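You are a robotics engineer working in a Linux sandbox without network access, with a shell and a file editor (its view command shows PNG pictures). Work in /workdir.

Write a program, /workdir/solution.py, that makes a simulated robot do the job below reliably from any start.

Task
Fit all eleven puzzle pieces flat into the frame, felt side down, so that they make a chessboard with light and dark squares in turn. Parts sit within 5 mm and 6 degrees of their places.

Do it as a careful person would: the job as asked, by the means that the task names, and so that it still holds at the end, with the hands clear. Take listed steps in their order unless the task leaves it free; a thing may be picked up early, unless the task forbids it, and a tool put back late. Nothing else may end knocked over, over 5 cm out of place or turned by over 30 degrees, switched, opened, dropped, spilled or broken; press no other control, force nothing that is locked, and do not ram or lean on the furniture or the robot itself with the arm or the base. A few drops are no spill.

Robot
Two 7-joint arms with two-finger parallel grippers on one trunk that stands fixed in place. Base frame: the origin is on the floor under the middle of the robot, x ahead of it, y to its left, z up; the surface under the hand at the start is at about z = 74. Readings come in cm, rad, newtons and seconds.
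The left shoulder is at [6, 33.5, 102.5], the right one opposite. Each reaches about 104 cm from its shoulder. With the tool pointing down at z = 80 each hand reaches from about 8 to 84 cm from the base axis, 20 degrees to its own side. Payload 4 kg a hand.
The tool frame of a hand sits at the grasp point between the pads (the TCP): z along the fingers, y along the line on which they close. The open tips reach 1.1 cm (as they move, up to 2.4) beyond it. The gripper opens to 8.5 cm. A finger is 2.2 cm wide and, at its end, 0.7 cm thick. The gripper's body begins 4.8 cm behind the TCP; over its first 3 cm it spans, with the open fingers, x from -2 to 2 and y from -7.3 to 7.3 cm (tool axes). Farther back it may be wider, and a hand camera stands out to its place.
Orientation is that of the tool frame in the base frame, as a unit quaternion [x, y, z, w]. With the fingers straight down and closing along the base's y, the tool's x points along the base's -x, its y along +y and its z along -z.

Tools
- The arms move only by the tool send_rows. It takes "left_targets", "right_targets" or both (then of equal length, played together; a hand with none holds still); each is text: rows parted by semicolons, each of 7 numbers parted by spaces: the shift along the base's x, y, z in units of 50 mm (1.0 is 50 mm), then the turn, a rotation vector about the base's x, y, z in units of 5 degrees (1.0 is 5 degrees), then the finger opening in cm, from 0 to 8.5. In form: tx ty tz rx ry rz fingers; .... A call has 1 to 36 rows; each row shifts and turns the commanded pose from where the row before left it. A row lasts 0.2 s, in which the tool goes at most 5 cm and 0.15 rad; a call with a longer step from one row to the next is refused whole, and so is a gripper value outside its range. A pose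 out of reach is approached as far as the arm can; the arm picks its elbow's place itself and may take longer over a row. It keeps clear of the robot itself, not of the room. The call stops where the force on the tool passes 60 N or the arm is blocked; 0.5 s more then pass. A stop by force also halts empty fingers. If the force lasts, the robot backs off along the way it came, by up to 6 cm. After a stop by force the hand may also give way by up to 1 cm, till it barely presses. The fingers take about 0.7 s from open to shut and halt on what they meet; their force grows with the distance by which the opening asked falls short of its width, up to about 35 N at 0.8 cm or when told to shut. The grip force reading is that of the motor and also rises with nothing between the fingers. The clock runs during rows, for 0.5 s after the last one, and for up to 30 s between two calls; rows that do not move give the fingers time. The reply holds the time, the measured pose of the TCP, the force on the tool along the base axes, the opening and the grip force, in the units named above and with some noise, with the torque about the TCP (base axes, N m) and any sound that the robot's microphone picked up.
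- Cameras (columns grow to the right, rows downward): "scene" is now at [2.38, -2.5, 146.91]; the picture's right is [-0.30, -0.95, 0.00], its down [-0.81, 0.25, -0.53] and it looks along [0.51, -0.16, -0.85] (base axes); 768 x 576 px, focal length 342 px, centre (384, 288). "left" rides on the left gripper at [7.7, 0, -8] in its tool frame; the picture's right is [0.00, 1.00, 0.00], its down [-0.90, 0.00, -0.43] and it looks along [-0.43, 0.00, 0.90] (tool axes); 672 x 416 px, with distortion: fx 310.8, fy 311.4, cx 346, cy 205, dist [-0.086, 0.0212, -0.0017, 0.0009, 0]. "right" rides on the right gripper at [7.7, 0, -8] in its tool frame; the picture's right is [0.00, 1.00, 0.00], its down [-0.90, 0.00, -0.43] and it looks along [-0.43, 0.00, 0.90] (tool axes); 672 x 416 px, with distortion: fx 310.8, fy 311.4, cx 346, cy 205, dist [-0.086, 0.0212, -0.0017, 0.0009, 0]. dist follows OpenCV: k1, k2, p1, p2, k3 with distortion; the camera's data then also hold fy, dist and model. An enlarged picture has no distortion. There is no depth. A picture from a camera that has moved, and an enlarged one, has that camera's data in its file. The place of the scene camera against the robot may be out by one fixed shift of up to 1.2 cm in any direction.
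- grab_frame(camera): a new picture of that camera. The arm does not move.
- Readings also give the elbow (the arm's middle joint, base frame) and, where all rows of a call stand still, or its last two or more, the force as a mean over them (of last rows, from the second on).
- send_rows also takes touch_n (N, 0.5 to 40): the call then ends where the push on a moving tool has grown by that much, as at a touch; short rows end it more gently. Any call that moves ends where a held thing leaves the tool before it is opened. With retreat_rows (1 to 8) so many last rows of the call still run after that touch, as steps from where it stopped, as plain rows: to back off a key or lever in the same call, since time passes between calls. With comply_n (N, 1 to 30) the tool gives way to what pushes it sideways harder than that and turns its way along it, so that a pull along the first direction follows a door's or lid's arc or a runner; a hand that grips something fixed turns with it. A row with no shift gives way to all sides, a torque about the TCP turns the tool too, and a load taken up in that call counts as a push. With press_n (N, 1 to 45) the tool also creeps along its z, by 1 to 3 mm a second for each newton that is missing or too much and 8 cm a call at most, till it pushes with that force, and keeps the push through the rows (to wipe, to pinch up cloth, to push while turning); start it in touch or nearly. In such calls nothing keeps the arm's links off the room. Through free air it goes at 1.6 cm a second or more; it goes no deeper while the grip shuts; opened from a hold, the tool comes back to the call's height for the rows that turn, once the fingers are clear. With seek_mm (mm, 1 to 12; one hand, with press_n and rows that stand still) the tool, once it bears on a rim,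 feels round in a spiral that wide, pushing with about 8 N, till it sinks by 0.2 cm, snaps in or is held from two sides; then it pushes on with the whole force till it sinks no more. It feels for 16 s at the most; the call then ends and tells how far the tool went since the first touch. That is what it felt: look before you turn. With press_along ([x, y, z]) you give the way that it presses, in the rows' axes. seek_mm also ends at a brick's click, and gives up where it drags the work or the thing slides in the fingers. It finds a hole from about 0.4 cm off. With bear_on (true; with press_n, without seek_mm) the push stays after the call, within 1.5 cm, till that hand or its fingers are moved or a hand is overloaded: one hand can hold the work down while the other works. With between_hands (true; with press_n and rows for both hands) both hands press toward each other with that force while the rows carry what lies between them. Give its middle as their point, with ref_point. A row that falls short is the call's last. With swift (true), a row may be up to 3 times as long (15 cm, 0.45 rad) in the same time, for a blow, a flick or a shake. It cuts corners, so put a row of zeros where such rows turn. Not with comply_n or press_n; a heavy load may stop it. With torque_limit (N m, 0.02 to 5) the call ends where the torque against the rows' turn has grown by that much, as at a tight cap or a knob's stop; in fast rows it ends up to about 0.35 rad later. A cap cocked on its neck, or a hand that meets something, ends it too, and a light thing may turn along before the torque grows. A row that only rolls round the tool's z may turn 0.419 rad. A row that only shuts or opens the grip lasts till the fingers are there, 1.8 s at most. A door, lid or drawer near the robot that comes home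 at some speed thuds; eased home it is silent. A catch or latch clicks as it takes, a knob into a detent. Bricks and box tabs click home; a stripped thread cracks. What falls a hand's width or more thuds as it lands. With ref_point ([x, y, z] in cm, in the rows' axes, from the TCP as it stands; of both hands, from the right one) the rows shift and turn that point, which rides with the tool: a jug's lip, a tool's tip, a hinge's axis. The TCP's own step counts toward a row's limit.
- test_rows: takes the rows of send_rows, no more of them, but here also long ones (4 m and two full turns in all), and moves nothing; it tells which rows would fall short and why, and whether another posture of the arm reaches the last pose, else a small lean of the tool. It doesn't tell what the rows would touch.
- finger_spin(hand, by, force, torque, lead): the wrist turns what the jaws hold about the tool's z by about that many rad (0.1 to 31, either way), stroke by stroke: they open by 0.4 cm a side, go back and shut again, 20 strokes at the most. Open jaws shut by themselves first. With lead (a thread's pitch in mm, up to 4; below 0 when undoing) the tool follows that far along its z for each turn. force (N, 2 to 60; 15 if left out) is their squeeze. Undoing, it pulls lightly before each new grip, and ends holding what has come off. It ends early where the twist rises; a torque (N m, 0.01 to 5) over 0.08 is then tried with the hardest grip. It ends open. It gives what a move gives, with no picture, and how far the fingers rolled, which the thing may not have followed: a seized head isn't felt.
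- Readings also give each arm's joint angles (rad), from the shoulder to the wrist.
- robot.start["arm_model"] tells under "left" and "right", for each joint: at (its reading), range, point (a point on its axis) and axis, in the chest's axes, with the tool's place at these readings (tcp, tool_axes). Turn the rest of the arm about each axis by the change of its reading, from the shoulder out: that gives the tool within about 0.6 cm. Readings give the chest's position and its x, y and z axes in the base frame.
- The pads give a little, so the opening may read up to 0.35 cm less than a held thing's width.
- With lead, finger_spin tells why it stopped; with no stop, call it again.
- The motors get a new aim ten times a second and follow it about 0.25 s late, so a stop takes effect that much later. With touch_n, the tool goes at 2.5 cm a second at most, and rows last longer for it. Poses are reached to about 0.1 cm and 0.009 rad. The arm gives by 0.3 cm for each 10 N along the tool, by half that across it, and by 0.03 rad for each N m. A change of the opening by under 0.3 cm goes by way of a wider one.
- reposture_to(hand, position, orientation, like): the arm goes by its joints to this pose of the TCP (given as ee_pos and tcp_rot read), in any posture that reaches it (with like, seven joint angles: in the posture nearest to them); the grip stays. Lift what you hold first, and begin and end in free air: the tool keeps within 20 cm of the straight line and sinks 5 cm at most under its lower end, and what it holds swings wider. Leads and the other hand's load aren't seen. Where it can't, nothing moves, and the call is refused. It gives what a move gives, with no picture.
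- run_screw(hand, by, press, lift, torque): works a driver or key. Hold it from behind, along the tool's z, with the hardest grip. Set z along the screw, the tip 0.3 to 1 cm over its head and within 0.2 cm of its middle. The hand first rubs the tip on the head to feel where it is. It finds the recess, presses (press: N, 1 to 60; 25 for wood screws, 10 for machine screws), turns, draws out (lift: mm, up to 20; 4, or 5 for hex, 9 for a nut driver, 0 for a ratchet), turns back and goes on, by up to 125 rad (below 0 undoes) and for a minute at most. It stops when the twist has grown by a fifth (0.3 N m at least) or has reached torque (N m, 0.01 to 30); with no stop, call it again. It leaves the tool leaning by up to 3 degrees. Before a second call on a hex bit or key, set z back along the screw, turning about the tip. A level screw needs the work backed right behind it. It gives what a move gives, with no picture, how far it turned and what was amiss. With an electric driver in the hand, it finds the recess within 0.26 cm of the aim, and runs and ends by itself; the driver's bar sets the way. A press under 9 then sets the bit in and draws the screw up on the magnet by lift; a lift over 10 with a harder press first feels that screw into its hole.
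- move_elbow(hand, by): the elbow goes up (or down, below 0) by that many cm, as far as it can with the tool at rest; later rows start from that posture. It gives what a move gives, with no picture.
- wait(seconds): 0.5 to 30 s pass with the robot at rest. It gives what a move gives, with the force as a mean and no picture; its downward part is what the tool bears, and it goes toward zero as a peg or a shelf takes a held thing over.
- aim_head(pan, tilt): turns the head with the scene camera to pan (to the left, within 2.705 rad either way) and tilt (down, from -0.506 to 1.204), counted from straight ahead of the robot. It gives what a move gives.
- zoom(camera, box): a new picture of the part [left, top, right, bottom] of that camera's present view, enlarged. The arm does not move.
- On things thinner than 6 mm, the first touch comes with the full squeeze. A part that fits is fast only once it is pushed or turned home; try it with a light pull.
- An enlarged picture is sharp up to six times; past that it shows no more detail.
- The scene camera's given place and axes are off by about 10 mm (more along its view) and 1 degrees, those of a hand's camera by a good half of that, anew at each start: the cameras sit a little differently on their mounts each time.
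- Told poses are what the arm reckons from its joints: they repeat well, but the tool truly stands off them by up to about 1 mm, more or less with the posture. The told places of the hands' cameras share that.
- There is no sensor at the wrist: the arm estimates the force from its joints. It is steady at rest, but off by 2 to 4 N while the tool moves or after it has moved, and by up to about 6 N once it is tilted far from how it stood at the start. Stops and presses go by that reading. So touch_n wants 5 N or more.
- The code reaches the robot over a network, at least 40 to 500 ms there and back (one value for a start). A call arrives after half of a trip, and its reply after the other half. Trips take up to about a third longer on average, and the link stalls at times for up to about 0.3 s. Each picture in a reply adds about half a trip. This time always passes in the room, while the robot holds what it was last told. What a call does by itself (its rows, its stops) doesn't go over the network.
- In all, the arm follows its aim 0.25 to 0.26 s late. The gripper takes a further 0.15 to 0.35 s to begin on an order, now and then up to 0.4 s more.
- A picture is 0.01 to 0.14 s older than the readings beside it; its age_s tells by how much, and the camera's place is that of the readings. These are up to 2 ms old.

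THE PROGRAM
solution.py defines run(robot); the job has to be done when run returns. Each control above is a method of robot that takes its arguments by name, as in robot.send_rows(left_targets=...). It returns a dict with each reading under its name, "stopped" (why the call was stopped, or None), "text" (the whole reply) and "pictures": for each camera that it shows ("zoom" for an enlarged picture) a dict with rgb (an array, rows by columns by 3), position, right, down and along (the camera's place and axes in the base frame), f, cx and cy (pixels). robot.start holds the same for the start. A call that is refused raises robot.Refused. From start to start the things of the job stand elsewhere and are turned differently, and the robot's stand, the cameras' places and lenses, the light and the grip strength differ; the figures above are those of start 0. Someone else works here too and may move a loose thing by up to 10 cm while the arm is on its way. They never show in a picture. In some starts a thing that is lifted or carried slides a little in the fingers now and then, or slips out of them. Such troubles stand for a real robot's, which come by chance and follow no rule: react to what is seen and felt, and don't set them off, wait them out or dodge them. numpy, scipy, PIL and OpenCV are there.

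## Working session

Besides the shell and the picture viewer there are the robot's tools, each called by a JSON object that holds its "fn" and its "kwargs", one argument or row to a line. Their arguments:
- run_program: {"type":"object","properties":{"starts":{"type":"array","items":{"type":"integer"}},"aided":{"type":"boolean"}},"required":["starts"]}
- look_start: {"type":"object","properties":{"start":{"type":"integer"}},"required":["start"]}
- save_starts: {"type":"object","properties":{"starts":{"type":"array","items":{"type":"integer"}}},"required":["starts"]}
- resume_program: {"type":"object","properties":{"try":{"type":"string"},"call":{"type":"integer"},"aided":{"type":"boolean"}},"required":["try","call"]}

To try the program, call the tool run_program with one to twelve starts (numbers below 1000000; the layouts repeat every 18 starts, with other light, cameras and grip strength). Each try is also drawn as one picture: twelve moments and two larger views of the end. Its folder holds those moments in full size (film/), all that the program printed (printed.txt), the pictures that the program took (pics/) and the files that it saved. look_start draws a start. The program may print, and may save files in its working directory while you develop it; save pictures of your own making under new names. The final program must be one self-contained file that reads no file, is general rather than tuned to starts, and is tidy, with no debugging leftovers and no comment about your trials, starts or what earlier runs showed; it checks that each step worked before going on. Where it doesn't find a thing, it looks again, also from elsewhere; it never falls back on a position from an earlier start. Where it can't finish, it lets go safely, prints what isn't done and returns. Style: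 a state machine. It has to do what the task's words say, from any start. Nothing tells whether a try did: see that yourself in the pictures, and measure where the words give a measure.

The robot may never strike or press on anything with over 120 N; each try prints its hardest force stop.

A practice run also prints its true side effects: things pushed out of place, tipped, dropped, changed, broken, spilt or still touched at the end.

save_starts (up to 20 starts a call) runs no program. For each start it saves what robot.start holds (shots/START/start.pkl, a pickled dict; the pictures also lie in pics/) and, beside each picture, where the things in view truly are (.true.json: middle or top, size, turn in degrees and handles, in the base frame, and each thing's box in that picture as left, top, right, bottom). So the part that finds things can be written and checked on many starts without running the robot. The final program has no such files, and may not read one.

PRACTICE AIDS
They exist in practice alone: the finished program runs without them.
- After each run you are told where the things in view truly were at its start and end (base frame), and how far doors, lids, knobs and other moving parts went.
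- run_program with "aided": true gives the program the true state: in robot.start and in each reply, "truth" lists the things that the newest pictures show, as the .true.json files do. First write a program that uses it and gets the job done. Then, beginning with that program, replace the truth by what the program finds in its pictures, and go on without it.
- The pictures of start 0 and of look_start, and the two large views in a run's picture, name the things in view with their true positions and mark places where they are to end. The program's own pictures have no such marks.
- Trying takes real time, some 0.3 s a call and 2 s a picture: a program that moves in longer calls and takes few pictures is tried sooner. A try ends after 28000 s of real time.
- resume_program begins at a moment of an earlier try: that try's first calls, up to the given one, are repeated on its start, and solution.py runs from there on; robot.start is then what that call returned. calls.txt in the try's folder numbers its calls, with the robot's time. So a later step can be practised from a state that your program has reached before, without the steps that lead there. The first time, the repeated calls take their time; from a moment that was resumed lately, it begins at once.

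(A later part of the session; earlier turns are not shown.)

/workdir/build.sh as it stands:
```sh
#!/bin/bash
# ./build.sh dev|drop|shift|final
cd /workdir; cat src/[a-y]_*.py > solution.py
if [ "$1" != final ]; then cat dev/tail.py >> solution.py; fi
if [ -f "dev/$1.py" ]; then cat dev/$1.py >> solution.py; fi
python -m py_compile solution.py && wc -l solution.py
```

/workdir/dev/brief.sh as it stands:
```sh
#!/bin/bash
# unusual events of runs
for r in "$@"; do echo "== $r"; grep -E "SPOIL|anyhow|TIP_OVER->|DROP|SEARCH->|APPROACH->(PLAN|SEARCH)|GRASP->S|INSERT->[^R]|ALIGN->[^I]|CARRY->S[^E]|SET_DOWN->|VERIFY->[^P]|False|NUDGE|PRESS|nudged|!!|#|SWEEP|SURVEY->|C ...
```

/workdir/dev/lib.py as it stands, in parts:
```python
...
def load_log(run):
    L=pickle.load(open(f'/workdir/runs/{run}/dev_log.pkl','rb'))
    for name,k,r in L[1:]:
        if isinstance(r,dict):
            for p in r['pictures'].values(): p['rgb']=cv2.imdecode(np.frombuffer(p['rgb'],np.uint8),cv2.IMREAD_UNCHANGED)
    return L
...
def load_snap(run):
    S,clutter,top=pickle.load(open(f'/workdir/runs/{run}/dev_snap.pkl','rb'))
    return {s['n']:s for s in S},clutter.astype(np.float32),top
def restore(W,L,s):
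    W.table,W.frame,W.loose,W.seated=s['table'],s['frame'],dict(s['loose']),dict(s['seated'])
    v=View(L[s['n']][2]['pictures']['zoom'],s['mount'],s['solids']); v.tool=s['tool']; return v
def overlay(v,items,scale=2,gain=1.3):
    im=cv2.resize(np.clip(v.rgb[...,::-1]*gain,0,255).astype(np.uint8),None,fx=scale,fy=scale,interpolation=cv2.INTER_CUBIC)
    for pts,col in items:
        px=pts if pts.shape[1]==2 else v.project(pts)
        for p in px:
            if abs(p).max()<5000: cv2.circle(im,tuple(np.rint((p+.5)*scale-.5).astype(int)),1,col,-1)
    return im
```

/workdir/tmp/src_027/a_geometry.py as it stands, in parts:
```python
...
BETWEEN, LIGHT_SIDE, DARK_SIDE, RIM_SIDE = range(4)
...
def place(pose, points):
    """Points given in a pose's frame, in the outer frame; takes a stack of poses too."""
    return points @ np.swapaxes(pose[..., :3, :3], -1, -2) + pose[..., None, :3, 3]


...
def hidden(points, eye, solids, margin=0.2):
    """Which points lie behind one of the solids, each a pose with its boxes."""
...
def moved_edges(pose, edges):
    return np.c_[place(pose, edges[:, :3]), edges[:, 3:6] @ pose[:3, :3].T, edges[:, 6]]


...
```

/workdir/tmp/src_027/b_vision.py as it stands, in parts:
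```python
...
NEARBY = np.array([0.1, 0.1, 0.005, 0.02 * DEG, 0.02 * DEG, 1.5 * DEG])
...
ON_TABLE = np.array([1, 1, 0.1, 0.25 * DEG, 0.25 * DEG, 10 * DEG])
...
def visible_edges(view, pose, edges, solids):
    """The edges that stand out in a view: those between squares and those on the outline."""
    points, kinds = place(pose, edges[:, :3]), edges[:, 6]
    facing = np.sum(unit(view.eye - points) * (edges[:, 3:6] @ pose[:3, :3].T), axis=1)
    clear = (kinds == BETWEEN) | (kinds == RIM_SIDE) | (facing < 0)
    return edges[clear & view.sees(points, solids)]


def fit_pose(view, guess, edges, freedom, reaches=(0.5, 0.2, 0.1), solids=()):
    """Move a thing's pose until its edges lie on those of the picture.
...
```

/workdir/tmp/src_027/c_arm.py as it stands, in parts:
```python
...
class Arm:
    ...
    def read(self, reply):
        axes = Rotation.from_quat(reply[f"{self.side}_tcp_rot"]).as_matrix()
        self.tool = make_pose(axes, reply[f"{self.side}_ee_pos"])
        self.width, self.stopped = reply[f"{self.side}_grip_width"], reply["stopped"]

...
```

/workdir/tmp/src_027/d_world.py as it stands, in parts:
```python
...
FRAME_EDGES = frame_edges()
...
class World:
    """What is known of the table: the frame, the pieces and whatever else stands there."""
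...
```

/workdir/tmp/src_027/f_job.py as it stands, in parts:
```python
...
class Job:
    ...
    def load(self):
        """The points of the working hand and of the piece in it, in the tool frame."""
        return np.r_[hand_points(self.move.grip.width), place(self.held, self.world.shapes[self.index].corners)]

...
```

View /workdir/tmp/ends028.png

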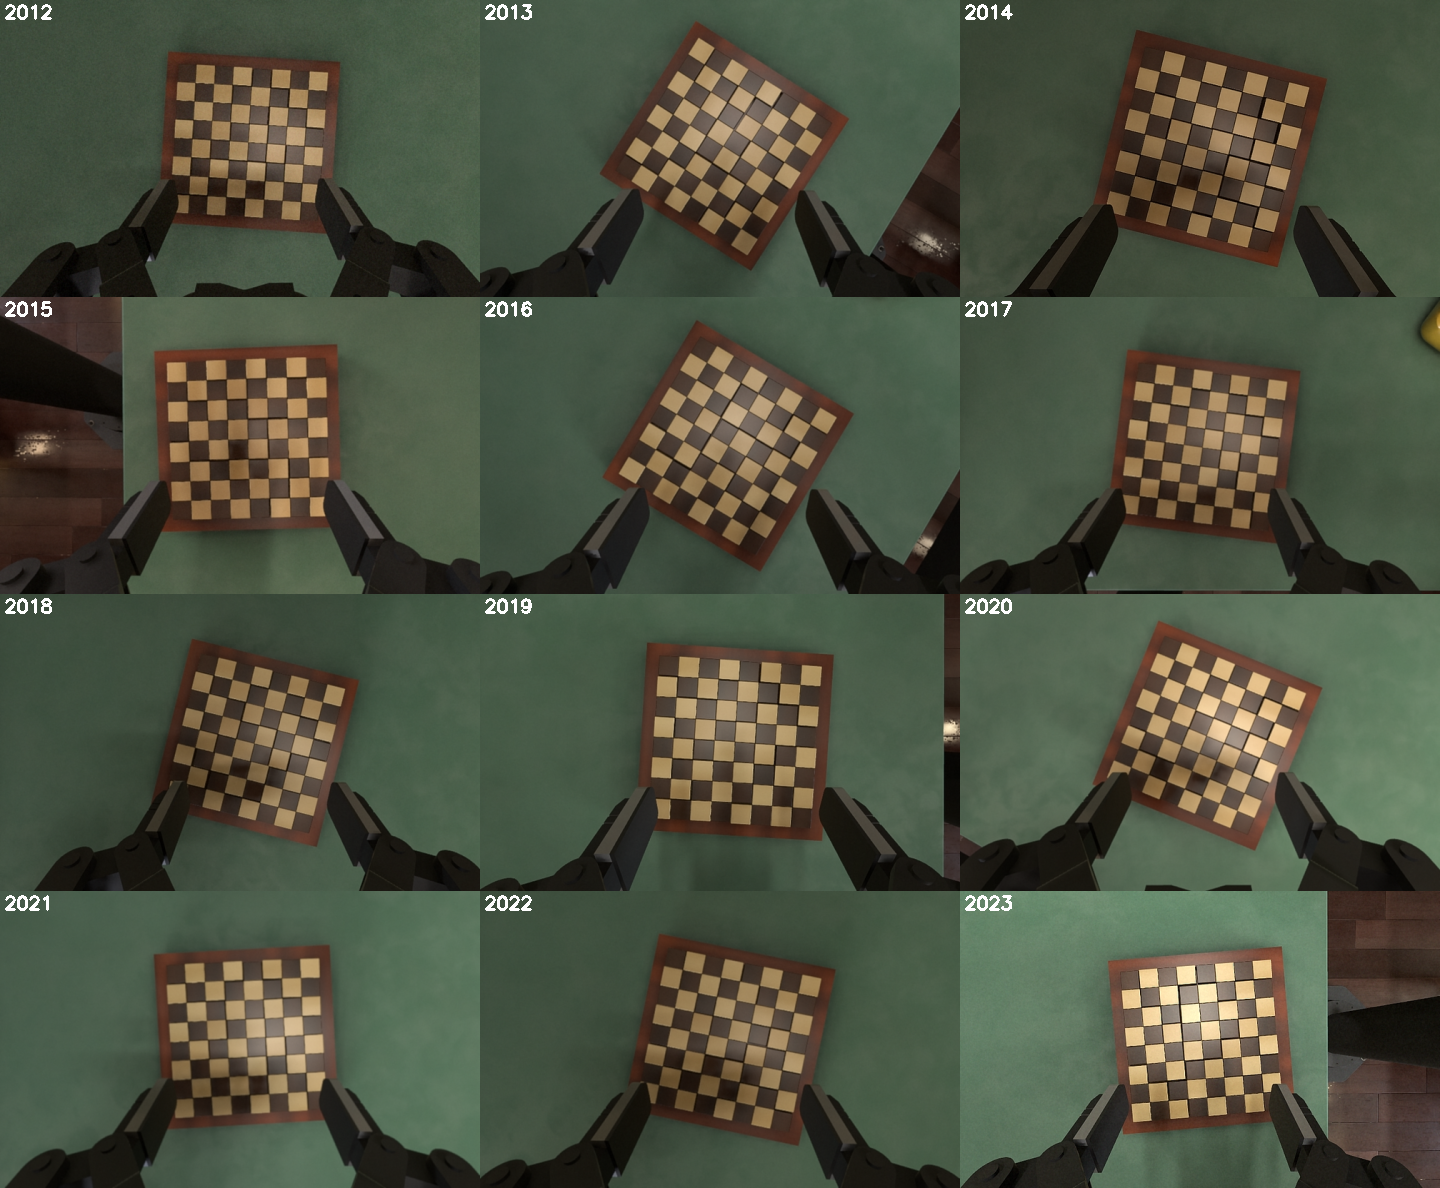

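```bash
cd /workdir; cat > dev/t_sheet.py <<'E'
import sys, glob, cv2, numpy as np
run, lo, hi = sys.argv[1], int(sys.argv[2]), int(sys.argv[3]); w=int(sys.argv[4]) if len(sys.argv)>4 else 200; n=1600//w
fs=[f for f in sorted(glob.glob(f'runs/{run}/pics/*.png')) if lo<=int(f.split('/')[-1][:3])<=hi]
t=[]
for f in fs:
    im=cv2.resize(cv2.imread(f),(w,int(w*0.62)),interpolation=cv2.INTER_AREA); cv2.putText(im,f.split('/')[-1][:3],(2,12),0,0.45,(255,255,255),1); t.append(im)
while len(t)%n: t.append(t[0]*0)
cv2.imwrite('tmp/sheet_'+run+'.png',np.vstack([np.hstack(t[i:i+n]) for i in range(0,len(t),n)])); print(len(fs))
E
python dev/t_sheet.py 028_start2014 70 999 200; awk '{printf "%s", substr($4,1,1)}' runs/028_start2014/calls.txt | fold -w 100; echo; cut -d' ' -f4- runs/028_start2014/calls.txt | sort | uniq -c
```

```text
81
rragzzzzzzztsztsztsztsztsztsssststsztsztsztsztsztsssstsztsagzzzzzzztsztsztsssssssstszssszsssszsssszt
sztsztsssssssstssszsssszssssztstsztsssssssstszsssszssssztsztsssssssstszssszsssszssssztstsztsssssssst
szssszsssszssssztsztsssssssstszsssszssssztstsztsssssssstszsssszssssztsztsssssssstszsssszszsssszszsss
szszsssszszsssszszsssszsztszsssstsztsztsztstsztsssssssstszssszsssszssssztsztsssssssstszssszsssszsssz
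tsssssztstsztsssssssstsszssszsssszssssztsztsssssssstszsssszsssztsssssztszts
      2 aim_head
      2 grab_frame
      2 reposture_to
    305 send_rows
     66 test_rows
     98 zoom
```

View /workdir/tmp/sheet_028_start2014.png

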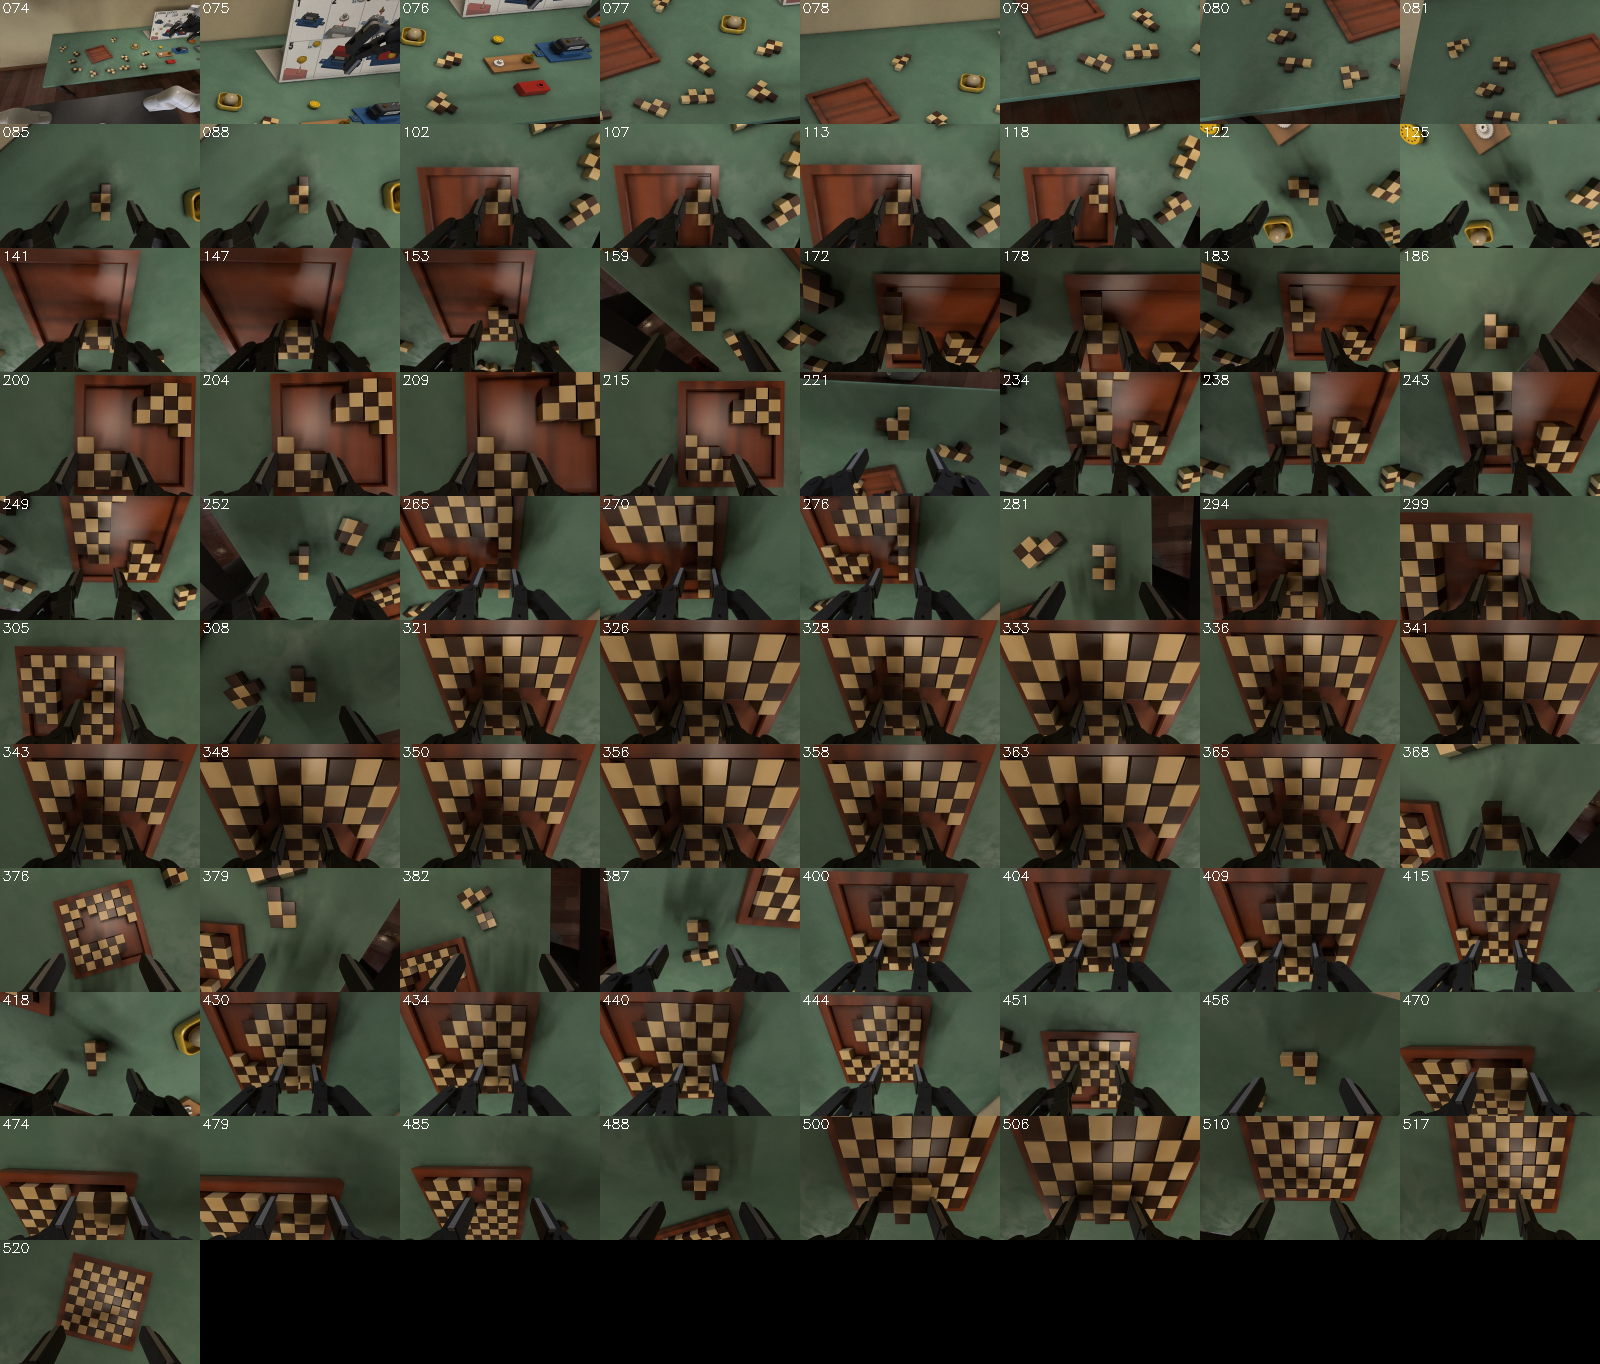

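```bash
cd /workdir; python - <<'E'
import cv2,numpy as np,json
ims=[cv2.imread(f'runs/028_start2014/pics/{n}_zoom.png') for n in (321,326)]
print(ims[0].shape)
im=np.hstack(ims); im=(255*(im/255.)**0.7).astype(np.uint8); cv2.imwrite('tmp/pair2014.png',im)
for n in (321,326,328,333,336,341,343,348,350,356,358,363,365):
    j=json.load(open(f'runs/028_start2014/pics/{n}_zoom.json')); print(n,j['position'],j['along'])
E
cat dev/tail.py | head -100
```

```text
(416, 672, 3)
321 [61.78, -14.56, 88.19] [-0.1135, 0.4167, -0.9019]
326 [61.89, -14.43, 85.68] [-0.1172, 0.4077, -0.9055]
328 [61.93, -14.48, 88.29] [-0.1171, 0.4076, -0.9056]
333 [61.87, -14.45, 85.68] [-0.1184, 0.4124, -0.9033]
336 [61.82, -14.44, 88.23] [-0.1182, 0.4122, -0.9034]
341 [61.95, -14.48, 85.83] [-0.1189, 0.408, -0.9052]
343 [61.94, -14.45, 88.26] [-0.1182, 0.408, -0.9053]
348 [61.76, -14.59, 85.76] [-0.115, 0.4083, -0.9056]
350 [61.76, -14.48, 88.28] [-0.1149, 0.4085, -0.9055]
356 [61.8, -14.55, 85.79] [-0.1075, 0.4078, -0.9068]
358 [61.77, -14.61, 88.33] [-0.1073, 0.4075, -0.9069]
363 [61.82, -14.43, 85.67] [-0.1161, 0.4091, -0.9051]
365 [61.74, -14.37, 88.3] [-0.1159, 0.4095, -0.905]


# ===== development logging (not part of the final program) =====
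import pickle as _pk, time as _time, traceback as _tb
np.set_printoptions(precision=2, suppress=True, linewidth=220)
_LOG = []
_F = []
def _log(*a):
    _F.append(' '.join(str(x) for x in a))
class _Rec:
    def __init__(s, robot):
        s._r = robot; s.start = robot.start; s.Refused = robot.Refused; s.truth = robot.start.get('truth'); s.n = 0; s.last = robot.start
        _LOG.append(('start', {}, robot.start))
    def __getattr__(s, name):
        def call(**k):
            s.n += 1
            try:
                r = getattr(s._r, name)(**k)
            except s.Refused as e:
                _log('   !! refused', s.n, name, e); _LOG.append((name, k, 'REFUSED ' + str(e))); raise
            q = dict(r)
            q['pictures'] = {c: {**p, 'rgb': cv2.imencode('.png', np.asarray(p['rgb']))[1].tobytes()} for c, p in (r.get('pictures') or {}).items()}
            _LOG.append((name, k, q))
            if r.get('truth'): s.truth = r['truth']
            if 'left_ee_pos' in r: s.last = r
            extra = [l for l in r['text'].split('\n') if l.strip() and not l.startswith(('left_', 'right_', 'chest', 'head', 'clock')) and 'joints allow' not in l]
            if name == 'test_rows':
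                if 'fall short' in r['text']: _log('   !! test', s.n, r['text'][:260])
            elif name in ('send_rows', 'reposture_to') and (r['stopped'] or extra or 'press_n' in k):
                side = 'left' if 'left_targets' in k or k.get('hand') == 'left' else 'right'
                _log('   #', s.n, name, 'z%.2f' % r[side + '_ee_pos'][2], 'F', r[side + '_contact_force'], 'g', r[side + '_grip_width'], str(r['stopped'])[:110], str(extra)[:200] if not r['stopped'] else str([e for e in extra if 'sound' in e.lower() or 'hear' in e.lower()]))
            return r
        return call
def _ps(p):
    return '(%.2f %.2f %.2f y%.1f s%.1f)' % (*p[:3, 3], yaw_of(p) / DEG, slope_of(p) / DEG)
def _off(w, i, p):
    o = w.puzzle.offset(i, p); return '[%+.2f %+.2f %+.1fd z%+.2f s%.1f]' % (o[0], o[1], o[2] / DEG, p[2, 3] - SEAT, slope_of(p) / DEG)
def _wrap(cls, name, after):
    f = getattr(cls, name)
    def g(self, *a, **k):
        r = f(self, *a, **k); after(self, r, *a, **k); return r
    setattr(cls, name, g)
def _truth(job, i):
    ts = [t for t in (job.robot.truth or []) if t['name'] == 'puzzle piece']
    p = job.world.poses().get(i)
    if not ts or p is None: return ''
    t = min(ts, key=lambda t: np.linalg.norm(np.array(t['centre'][:2]) - p[:2, 3]))
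    return 'truth %s y%s t%s' % (t['centre'], t['yaw'], t['tilt'])
_T0 = _time.time()
def _state(name):
    f = getattr(Job, name)
    def g(self):
        n0 = self.robot.n
        try: r = f(self)
        except Exception: _log('!! ' + name, _tb.format_exc()); raise
        w = self.world; x = ''
        if name == 'plan' and r is State.APPROACH:
            m = self.move; x = 'piece %d %s w%.1f lean%.0f depth%.2f drop%.2f spot %s at %s' % (m.index, m.arm.side, m.grip.width, np.arcsin(m.grip.tool[2, 0]) / DEG, m.grip.depth, -1 if m.number is None else self.planner.drop(m), m.spot is not None and _ps(m.spot), _ps(w.loose[m.index]))
        elif name in ('approach', 'search', 'sweep', 'set_down') and self.index in w.poses(): x = _ps(w.poses()[self.index]) + ' ' + _truth(self, self.index)
        elif name == 'survey': x = 'frame %s missing %s' % (_ps(w.frame), w.missing())
        elif name == 'calibrate': x = 'table %.3f ' % w.table + ' '.join(str(untwist(a.mount) * [1, 1, 1, 57.3, 57.3, 57.3]) for a in self.arms)
        elif name == 'find_frame': x = _ps(w.frame) + ' head ' + str(untwist(self.head_mount) * [1, 1, 1, 57.3, 57.3, 57.3])
        elif name in ('verify', 'inspect'): x = ' '.join('%d:%+.2f,%+.2f,%+.1f' % (i, *(w.puzzle.offset(i, p) * [1, 1, 57.3])) for i, p in w.seated.items()) + ' ' + _truth(self, self.index)
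        if name in ('approach', 'carry'):
            a = self.arm; x += ' q %s model %s' % (np.array(self.robot.last[a.side + '_joint angles']), np.array(a.posture(a.tool)))
        if r in (State.NUDGE, State.PRESS): x = 'piece %d' % self.index
        if name == 'grasp': x = 'width %.2f' % self.arm.width
        _log('%s->%s calls %d-%d t%.0f r%.0f' % (name.upper(), r.name, n0 + 1, self.robot.n, self.robot.last['clock'], _time.time() - _T0), x)
        return r
    setattr(Job, name, g)
for _s in State:
    if _s is not State.DONE: _state(_s.name.lower())
_wrap(Job, 'see_both', lambda j, r: _log('   both', j.robot.n, r is not None and _off(j.world, j.index, r), 'inhand', untwist(j.move.grip.tool @ j.held) * [1, 1, 1, 57.3, 57.3, 57.3], 'board', j.board is not None and _ps(j.board)))
_wrap(World, 'file', lambda w, r, i, p, fell=False: _log('   file', i, _off(w, i, p), i in w.seated, 'unsettled' * (i in w.unsettled)))
_wrap(Puzzle, 'best_pose', lambda z, r, i, seated, alone=False: _log('   best', 'alone' if alone else 'all', z.offset(i, r[0]) * [1, 1, 57.3], 'gap %.3f' % r[1]))
_wrap(Planner, 'nudged', lambda z, r, i, p: _log('   nudged', i, _off(z.world, i, between(z.world.frame, p)), '->', _off(z.world, i, between(z.world.frame, r))))
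_wrap(World, 'find_anyhow', lambda w, r, views, i, *a: _log('   anyhow', i, len(views), r is not None and _ps(r)))
_SNAP = []
_look = Arm.look
def _looking(a):
    v = _look(a); j = _JOB[0]; w = j.world
    _SNAP.append(dict(n=a.robot.n, side=a.side, mount=a.mount, tool=a.tool, solids=v.solids, table=w.table, frame=w.frame, loose=dict(w.loose), seated=dict(w.seated), index=j.index, held=j.held, gripped=j.gripped, last_seen=j.last_seen, grip=j.move and tuple(j.move.grip)))
    return v
Arm.look = _looking
_JOB = []
_sm = solve_mount
def solve_mount(s, t):
    r = _sm(s, t); _log('   mount', len(s), untwist(r[0]) * [1, 1, 1, 57.3, 57.3, 57.3], _ps(r[1]), 'worst %.1f' % r[2]); return r
def run(robot):
    try:
        _JOB.append(Job(_Rec(robot))); _JOB[0].run()
    except Exception:
        _log(_tb.format_exc()); print(_tb.format_exc()[-500:])
    finally:
        open('dev_log.txt', 'w').write('\n'.join(_F) + '\n')
        _pk.dump(_LOG, open('dev_log.pkl', 'wb')); _pk.dump((_SNAP, _JOB[0].world.clutter.astype(np.float16), _JOB[0].world.table_top), open('dev_snap.pkl', 'wb'))
```

View /workdir/tmp/pair2014.png

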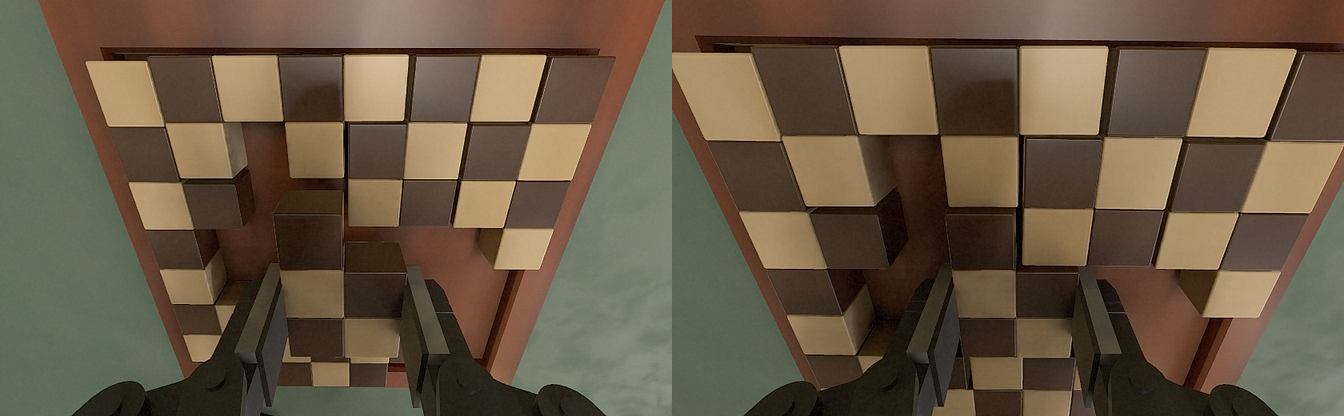

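```bash
cd /workdir; ./build.sh dev
```

```text
2034 solution.py
```

{"fn": "run_program", "kwargs": {
  "starts": [2014,2018,2019]
}}

```text
start 2014: the program ran to its end; ended at 777 s after 509 calls; force stops 0; side effects: none; picture: runs/029_start2014/film.png
truly, at the start (base frame, cm): puzzle frame middle [59.5, -7.0, 74.8], turned 106.0 degrees; puzzle piece middle [78.4, -24.7, 74.9], turned 52.0 degrees; puzzle piece middle [53.4, -48.9, 74.9], turned -120.0 degrees; puzzle piece middle [39.0, -24.8, 74.9], turned -96.0 degrees; puzzle piece middle [41.8, 13.4, 74.9], turned -14.0 degrees; puzzle piece middle [49.7, -29.6, 74.9], turned -57.0 degrees; puzzle piece middle [52.0, 16.3, 74.9], turned -28.0 degrees; puzzle piece middle [61.4, 12.5, 74.9], turned 81.0 degrees; puzzle piece middle [37.5, -41.1, 74.9], turned 38.0 degrees; puzzle piece middle [70.6, 24.8, 74.9], turned -78.0 degrees; puzzle piece middle [36.3, -0.5, 74.9], turned -178.0 degrees; puzzle piece middle [37.8, -13.5, 74.9], turned 52.0 degrees
truly, at the end (base frame, cm): puzzle frame middle [59.5, -6.9, 74.8], turned 106.0 degrees; puzzle piece middle [54.8, -12.4, 75.7], turned 16.0 degrees; puzzle piece middle [58.0, -12.6, 75.7], turned 16.0 degrees; puzzle piece middle [63.0, -12.2, 75.7], turned 16.0 degrees; puzzle piece middle [66.4, -9.1, 75.7], turned 16.0 degrees; puzzle piece middle [63.9, -7.7, 75.7], turned 14.0 degrees; puzzle piece middle [59.7, -7.8, 75.7], turned 16.0 degrees; puzzle piece middle [54.5, -7.4, 75.7], turned 16.0 degrees; puzzle piece middle [63.5, -2.5, 75.7], turned 16.0 degrees; puzzle piece middle [53.2, -3.4, 75.7], turned 16.0 degrees; puzzle piece middle [57.2, -2.3, 75.7], turned 16.0 degrees; puzzle piece middle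 [61.6, 0.0, 75.7], turned 16.0 degrees; new gear middle [49.7, -61.0, 76.0], turned -90.0 degrees; gear cover middle [39.7, -65.0, 75.3], turned -90.0 degrees; gear holder middle [49.7, -65.0, 75.0], turned -90.0 degrees; output gear middle [49.7, -69.0, 76.9], turned -90.0 degrees
Piece LD/DL/L./D. slipped in the fingers or out of them.
All eleven pieces lie in the frame.

start 2018: the program ran to its end; ended at 588 s after 404 calls; force stops 0; side effects: none; picture: runs/029_start2018/film.png
truly, at the start (base frame, cm): puzzle frame middle [68.6, 0.2, 74.8], turned 166.0 degrees; puzzle piece middle [46.9, -28.1, 74.9], turned 173.0 degrees; puzzle piece middle [34.4, -47.8, 74.9], turned 17.0 degrees; puzzle piece middle [46.7, -18.1, 74.9], turned -36.0 degrees; puzzle piece middle [43.4, 0.4, 74.9], turned -88.0 degrees; puzzle piece middle [44.9, -55.9, 74.9], turned -111.0 degrees; puzzle piece middle [69.6, 20.7, 74.9], turned 115.0 degrees; puzzle piece middle [33.0, -2.6, 74.9], turned 10.0 degrees; puzzle piece middle [34.4, -32.2, 74.9], turned -46.0 degrees; puzzle piece middle [43.1, 20.0, 74.9], turned -70.0 degrees; puzzle piece middle [36.7, -13.3, 74.9], turned -41.0 degrees; puzzle piece middle [29.7, 21.2, 74.9], turned 91.0 degrees; trackball ball middle [61.8, -48.9, 76.5], turned -153.0 degrees; small dish middle [61.8, -48.9, 75.1], turned -61.0 degrees
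truly, at the end (base frame, cm): puzzle frame middle [68.6, 0.1, 74.8], turned 166.0 degrees; puzzle piece middle [75.5, 2.5, 75.7], turned 166.0 degrees; puzzle piece middle [72.8, 4.2, 75.7], turned 167.0 degrees; puzzle piece middle [68.1, 6.5, 75.7], turned 167.0 degrees; puzzle piece middle [63.7, 5.4, 75.7], turned 166.0 degrees; puzzle piece middle [65.2, 2.9, 75.7], turned 166.0 degrees; puzzle piece middle [68.9, 1.1, 75.7], turned 166.0 degrees; puzzle piece middle [73.3, -2.1, 75.7], turned 165.0 degrees; puzzle piece middle [63.0, -1.7, 75.7], turned 166.0 degrees; puzzle piece middle [72.4, -6.0, 75.7], turned 166.0 degrees; puzzle piece middle [68.4, -5.0, 75.7], turned 167.0 degrees; puzzle piece middle [63.3, -4.8, 75.7], turned 166.0 degrees; new gear middle [44.7, -66.0, 76.0], turned -90.0 degrees; trackball ball middle [61.8, -48.9, 76.5], turned -153.0 degrees; gear cover middle [34.7, -70.0, 75.3], turned -90.0 degrees; gear holder middle [44.7, -70.0, 75.0], turned -90.0 degrees
Piece .DL/DLD/..L slipped in the fingers or out of them.
All eleven pieces lie in the frame.

start 2019: the program ran to its end; ended at 632 s after 375 calls; force stops 0; side effects: none; picture: runs/029_start2019/film.png
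truly, at the start (base frame, cm): puzzle frame middle [53.3, -11.2, 74.8], turned -94.0 degrees; puzzle piece middle [50.9, -25.6, 74.9], turned 82.0 degrees; puzzle piece middle [44.8, -47.4, 74.9], turned -89.0 degrees; puzzle piece middle [66.9, -28.8, 74.9], turned 106.0 degrees; puzzle piece middle [49.0, 24.1, 74.9], turned -14.0 degrees; puzzle piece middle [35.4, -27.3, 74.9], turned 2.0 degrees; puzzle piece middle [36.4, -16.7, 74.9], turned 30.0 degrees; puzzle piece middle [70.7, 29.5, 74.9], turned -73.0 degrees; puzzle piece middle [47.8, -34.5, 74.9], turned 160.0 degrees; puzzle piece middle [38.2, 28.4, 74.9], turned -108.0 degrees; puzzle piece middle [38.4, 4.4, 74.9], turned -88.0 degrees; puzzle piece middle [59.6, 7.3, 74.9], turned -29.0 degrees; trackball ball middle [60.0, -44.4, 76.5], turned 154.0 degrees; small dish middle [60.0, -44.4, 75.1], turned -114.0 degrees; new gear middle [49.7, -61.0, 76.0], turned -90.0 degrees; gear holder middle [49.7, -65.0, 75.0], turned -90.0 degrees
truly, at the end (base frame, cm): puzzle frame middle [53.3, -11.2, 74.8], turned -94.0 degrees; puzzle piece middle [57.0, -17.6, 75.7], turned 86.0 degrees; puzzle piece middle [58.2, -14.5, 75.7], turned 86.0 degrees; puzzle piece middle [59.5, -9.6, 75.7], turned 86.0 degrees; puzzle piece middle [57.7, -5.5, 75.7], turned 87.0 degrees; puzzle piece middle [55.6, -7.4, 75.7], turned 87.0 degrees; puzzle piece middle [54.4, -11.3, 75.7], turned 86.0 degrees; puzzle piece middle [52.0, -16.2, 75.7], turned 86.0 degrees; puzzle piece middle [50.5, -6.0, 75.7], turned 87.0 degrees; puzzle piece middle [48.0, -16.0, 75.7], turned 86.0 degrees; puzzle piece middle [48.3, -11.9, 75.7], turned 86.0 degrees; puzzle piece middle [47.5, -6.9, 75.7], turned 86.0 degrees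; new gear middle [49.7, -61.0, 76.0], turned -90.0 degrees; gear cover middle [39.7, -65.0, 75.3], turned -90.0 degrees; trackball ball middle [60.0, -44.4, 76.5], turned 154.0 degrees; gear holder middle [49.7, -65.0, 75.0], turned -90.0 degrees
All eleven pieces lie in the frame.
```

```bash
cd /workdir/runs; ../dev/brief.sh 029_start2014 | grep -v -E "CALIBRATE->"; grep -n -E "both .* False" 029_start20*/dev_log.txt | cut -c1-200; echo; grep -c -E "both .* False" 0{16,25,27}_start*/dev_log.txt | grep -v ":0"; cat ../dev/lib.py; ls ../dev
```

```text
== 029_start2014
SURVEY->CALIBRATE 3-11 frame (61.84 -8.80 74.00 y15.5 s0.0) missing []
SURVEY->PLAN 57-67 frame (59.60 -6.93 73.97 y15.8 s0.0) missing []
APPROACH->PLAN 68-70 (78.36 -24.73 75.77 y52.6 s0.0) 
APPROACH->PLAN 96-98 (53.38 -48.76 75.77 y-119.8 s0.0) 
 both 292 False inhand [ 0.04 -0.04 -0.02 0.29 0.2 0.21] board (59.53 -6.75 74.01 y15.8 s0.2)
INSERT->ALIGN 291-293 
 both 299 False inhand [ 0.06 -0.04 -0.01 0.34 0.25 0.12] board (59.53 -6.76 74.02 y15.8 s0.2)
INSERT->ALIGN 298-300 
 both 306 False inhand [ 0.05 -0.07 -0.01 0.31 0.21 0.28] board (59.54 -6.77 74.00 y15.8 s0.1)
INSERT->ALIGN 305-307 
 both 317 False inhand [ 0.06 -0.04 0.01 0.36 0.23 0.26] board (59.52 -6.76 74.00 y15.8 s0.1)
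INSERT->ALIGN 316-318 
 both 324 False inhand [ 0.06 -0.09 -0.02 0.27 0.16 0.32] board (59.53 -6.73 73.99 y15.8 s0.1)
INSERT->ALIGN 323-325 
 both 335 False inhand [ 0.05 -0.02 -0. 0.32 0.2 0.16] board (59.56 -6.76 74.01 y15.8 s0.0)
INSERT->ALIGN 334-336 
ALIGN->CARRY 337-337 
SET_DOWN->PLAN 340-344 (42.46 -20.60 75.77 y20.1 s0.0) 
PLAN->INSPECT 345-344 
INSPECT->PLAN 345-347
 # 388 send_rows z80.68 F [-0.2, -0.4, 0.0] g 2.65 stopped in row 13 (right hand): left
CARRY->SLIPPED 387-388 
 anyhow 4 4 (63.11 -7.66 78.22 y16.2 s35.7)
 file 4 [-0.77 +0.27 +0.5d z+1.65 s35.7] False 
SEARCH->PLAN 391-402 (63.11 -7.66 78.22 y16.2 s35.7) 
PLAN->PRESS 433-432 piece 4
 # 436 send_rows z78.78 F [-1.5, -1.0, 1.6] g 5.31 stopped in row 8 (left hand): touch
 # 437 send_rows z78.76 F [-4.2, 0.5, 9.6] g 5.4 None []
PRESS->VERIFY 433-438 
PLAN->PRESS 498-497 piece 6
 # 501 send_rows z79.07 F [-1.6, 0.9, 1.7] g 3.36 stopped in row 9 (left hand): touch
 # 502 send_rows z79.07 F [-3.7, 2.6, 10.1] g 3.4 None []
PRESS->VERIFY 498-503 
PLAN->INSPECT 505-504 
INSPECT->DONE 505-507
029_start2014/dev_log.txt:133:   both 292 False inhand [ 0.04 -0.04 -0.02  0.29  0.2   0.21] board (59.53 -6.75 74.01 y15.8 s0.2)
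029_start2014/dev_log.txt:138:   both 299 False inhand [ 0.06 -0.04 -0.01  0.34  0.25  0.12] board (59.53 -6.76 74.02 y15.8 s0.2)
029_start2014/dev_log.txt:143:   both 306 False inhand [ 0.05 -0.07 -0.01  0.31  0.21  0.28] board (59.54 -6.77 74.00 y15.8 s0.1)
029_start2014/dev_log.txt:150:   both 317 False inhand [ 0.06 -0.04  0.01  0.36  0.23  0.26] board (59.52 -6.76 74.00 y15.8 s0.1)
029_start2014/dev_log.txt:155:   both 324 False inhand [ 0.06 -0.09 -0.02  0.27  0.16  0.32] board (59.53 -6.73 73.99 y15.8 s0.1)
029_start2014/dev_log.txt:162:   both 335 False inhand [ 0.05 -0.02 -0.    0.32  0.2   0.16] board (59.56 -6.76 74.01 y15.8 s0.0)

025_start1006/dev_log.txt:1
import glob,pickle,json,time,sys
exec(''.join(open(f).read() for f in sorted(glob.glob('/workdir/src/[a-y]_*.py'))))
np.set_printoptions(precision=3,suppress=True,linewidth=200)
def draw(view,fits,scale=1):
    im=cv2.resize(view.rgb[...,::-1].astype(np.uint8),None,fx=scale,fy=scale,interpolation=cv2.INTER_CUBIC)
    for pose,edges,marks in fits:
        for p in view.project(place(pose,edges[:,:3])): cv2.circle(im,tuple(np.rint((p+.5)*scale-.5).astype(int)),1,(0,0,255),-1)
        for p in marks.pixels: cv2.circle(im,tuple(np.rint((p+.5)*scale-.5).astype(int)),1,(0,255,0),-1)
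    return im
def load_log(run):
    L=pickle.load(open(f'/workdir/runs/{run}/dev_log.pkl','rb'))
    for name,k,r in L[1:]:
        if isinstance(r,dict):
            for p in r['pictures'].values(): p['rgb']=cv2.imdecode(np.frombuffer(p['rgb'],np.uint8),cv2.IMREAD_UNCHANGED)
    return L
def hand_view(L,n,mount=np.eye(4)):
    side=L[n][1]['camera']
    r=next(x[2] for x in L[n::-1] if isinstance(x[2],dict) and side+'_ee_pos' in x[2] and (x[0]=='start' or side+'_targets' in x[1] or x[1].get('hand')==side))
    tool=make_pose(Rotation.from_quat(r[side+'_tcp_rot']).as_matrix(),r[side+'_ee_pos'])
    v=View(L[n][2]['pictures']['zoom'],mount,[hand_boxes(tool,r[side+'_grip_width'])]); v.tool=tool
    return v
def sheet(ims,path,cols=2):
    h,w=ims[0].shape[:2]; ims=[cv2.resize(i,(w,h)) for i in ims]
    ims=ims+[np.zeros_like(ims[0])]*(-len(ims)%cols)
    cv2.imwrite(path,np.vstack([np.hstack(ims[i:i+cols]) for i in range(0,len(ims),cols)]))
def mnt(v): return twist(np.array(v)*[1,1,1,DEG,DEG,DEG])
def zooms(L,a=0,b=10**6): return [n for n,x in enumerate(L) if a<=n<=b and x[0]=='zoom' and x[1]['camera']!='scene']
def load_snap(run):
    S,clutter,top=pickle.load(open(f'/workdir/runs/{run}/dev_snap.pkl','rb'))
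    return {s['n']:s for s in S},clutter.astype(np.float32),top
def restore(W,L,s):
    W.table,W.frame,W.loose,W.seated=s['table'],s['frame'],dict(s['loose']),dict(s['seated'])
    v=View(L[s['n']][2]['pictures']['zoom'],s['mount'],s['solids']); v.tool=s['tool']; return v
def overlay(v,items,scale=2,gain=1.3):
    im=cv2.resize(np.clip(v.rgb[...,::-1]*gain,0,255).astype(np.uint8),None,fx=scale,fy=scale,interpolation=cv2.INTER_CUBIC)
    for pts,col in items:
        px=pts if pts.shape[1]==2 else v.project(pts)
        for p in px:
            if abs(p).max()<5000: cv2.circle(im,tuple(np.rint((p+.5)*scale-.5).astype(int)),1,col,-1)
    return im
brief.sh
cases.py
col.py
drop.py
exlib.py
forces.py
lib.py
meas1.py
meas2.py
mk_board_views.py
mkresume.py
replay.py
shapes.py
shift.py
sol_007.py
t_any.py
t_board.py
t_ends.py
t_felt.py
t_flat.py
t_head.py
t_held.py
t_hover.py
t_light.py
t_pack.py
t_photo.py
t_plan.py
t_rim.py
t_sheet.py
t_survey.py
t_tumbled.py
t_turn.py
tail.py
tile.py
tumble.py
unused.py
v1.py
```

```bash
cd /workdir; cat > dev/t_board2.py <<'E'
exec(open('/workdir/dev/lib.py').read())
run,n=sys.argv[1],int(sys.argv[2])
L=load_log(run); S,_,_=load_snap(run); W=World(); s=S[n]; v=restore(W,L,s)
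solids=[(s['tool']@s['held'],W.shapes[s['index']].boxes)]
solids = [*solids, *((pose, W.shapes[index].boxes) for index, pose in W.loose.items())]
rim = FRAME_EDGES[~hidden(place(W.frame, FRAME_EDGES[:, :3]), v.eye, W.solids())]
pieces = [moved_edges(pose, W.shapes[index].light_edges) for index, pose in W.seated.items()]
E_=np.concatenate([rim, *pieces])
whole = fit_pose(v, W.frame, E_, ON_TABLE, (0.7, 0.3, 0.1), solids)
frame = fit_pose(v, whole.pose, rim, NEARBY, (0.2, 0.1), solids)
sh=visible_edges(v,whole.pose,E_,solids)
print('whole',whole.support,len(whole.marks.points),len(sh),'rim',frame.support,len(frame.marks.points),(sh[:,6]==RIM_SIDE).sum())
cv2.imwrite('tmp/board2.png',overlay(v,[(place(whole.pose,sh[:,:3]),(0,0,255)),(whole.marks.pixels,(0,255,0))]))
E
python dev/t_board2.py 029_start2014 292
```

```text
whole 0.9956709956709957 230 231 rim 0.0 0 2
```

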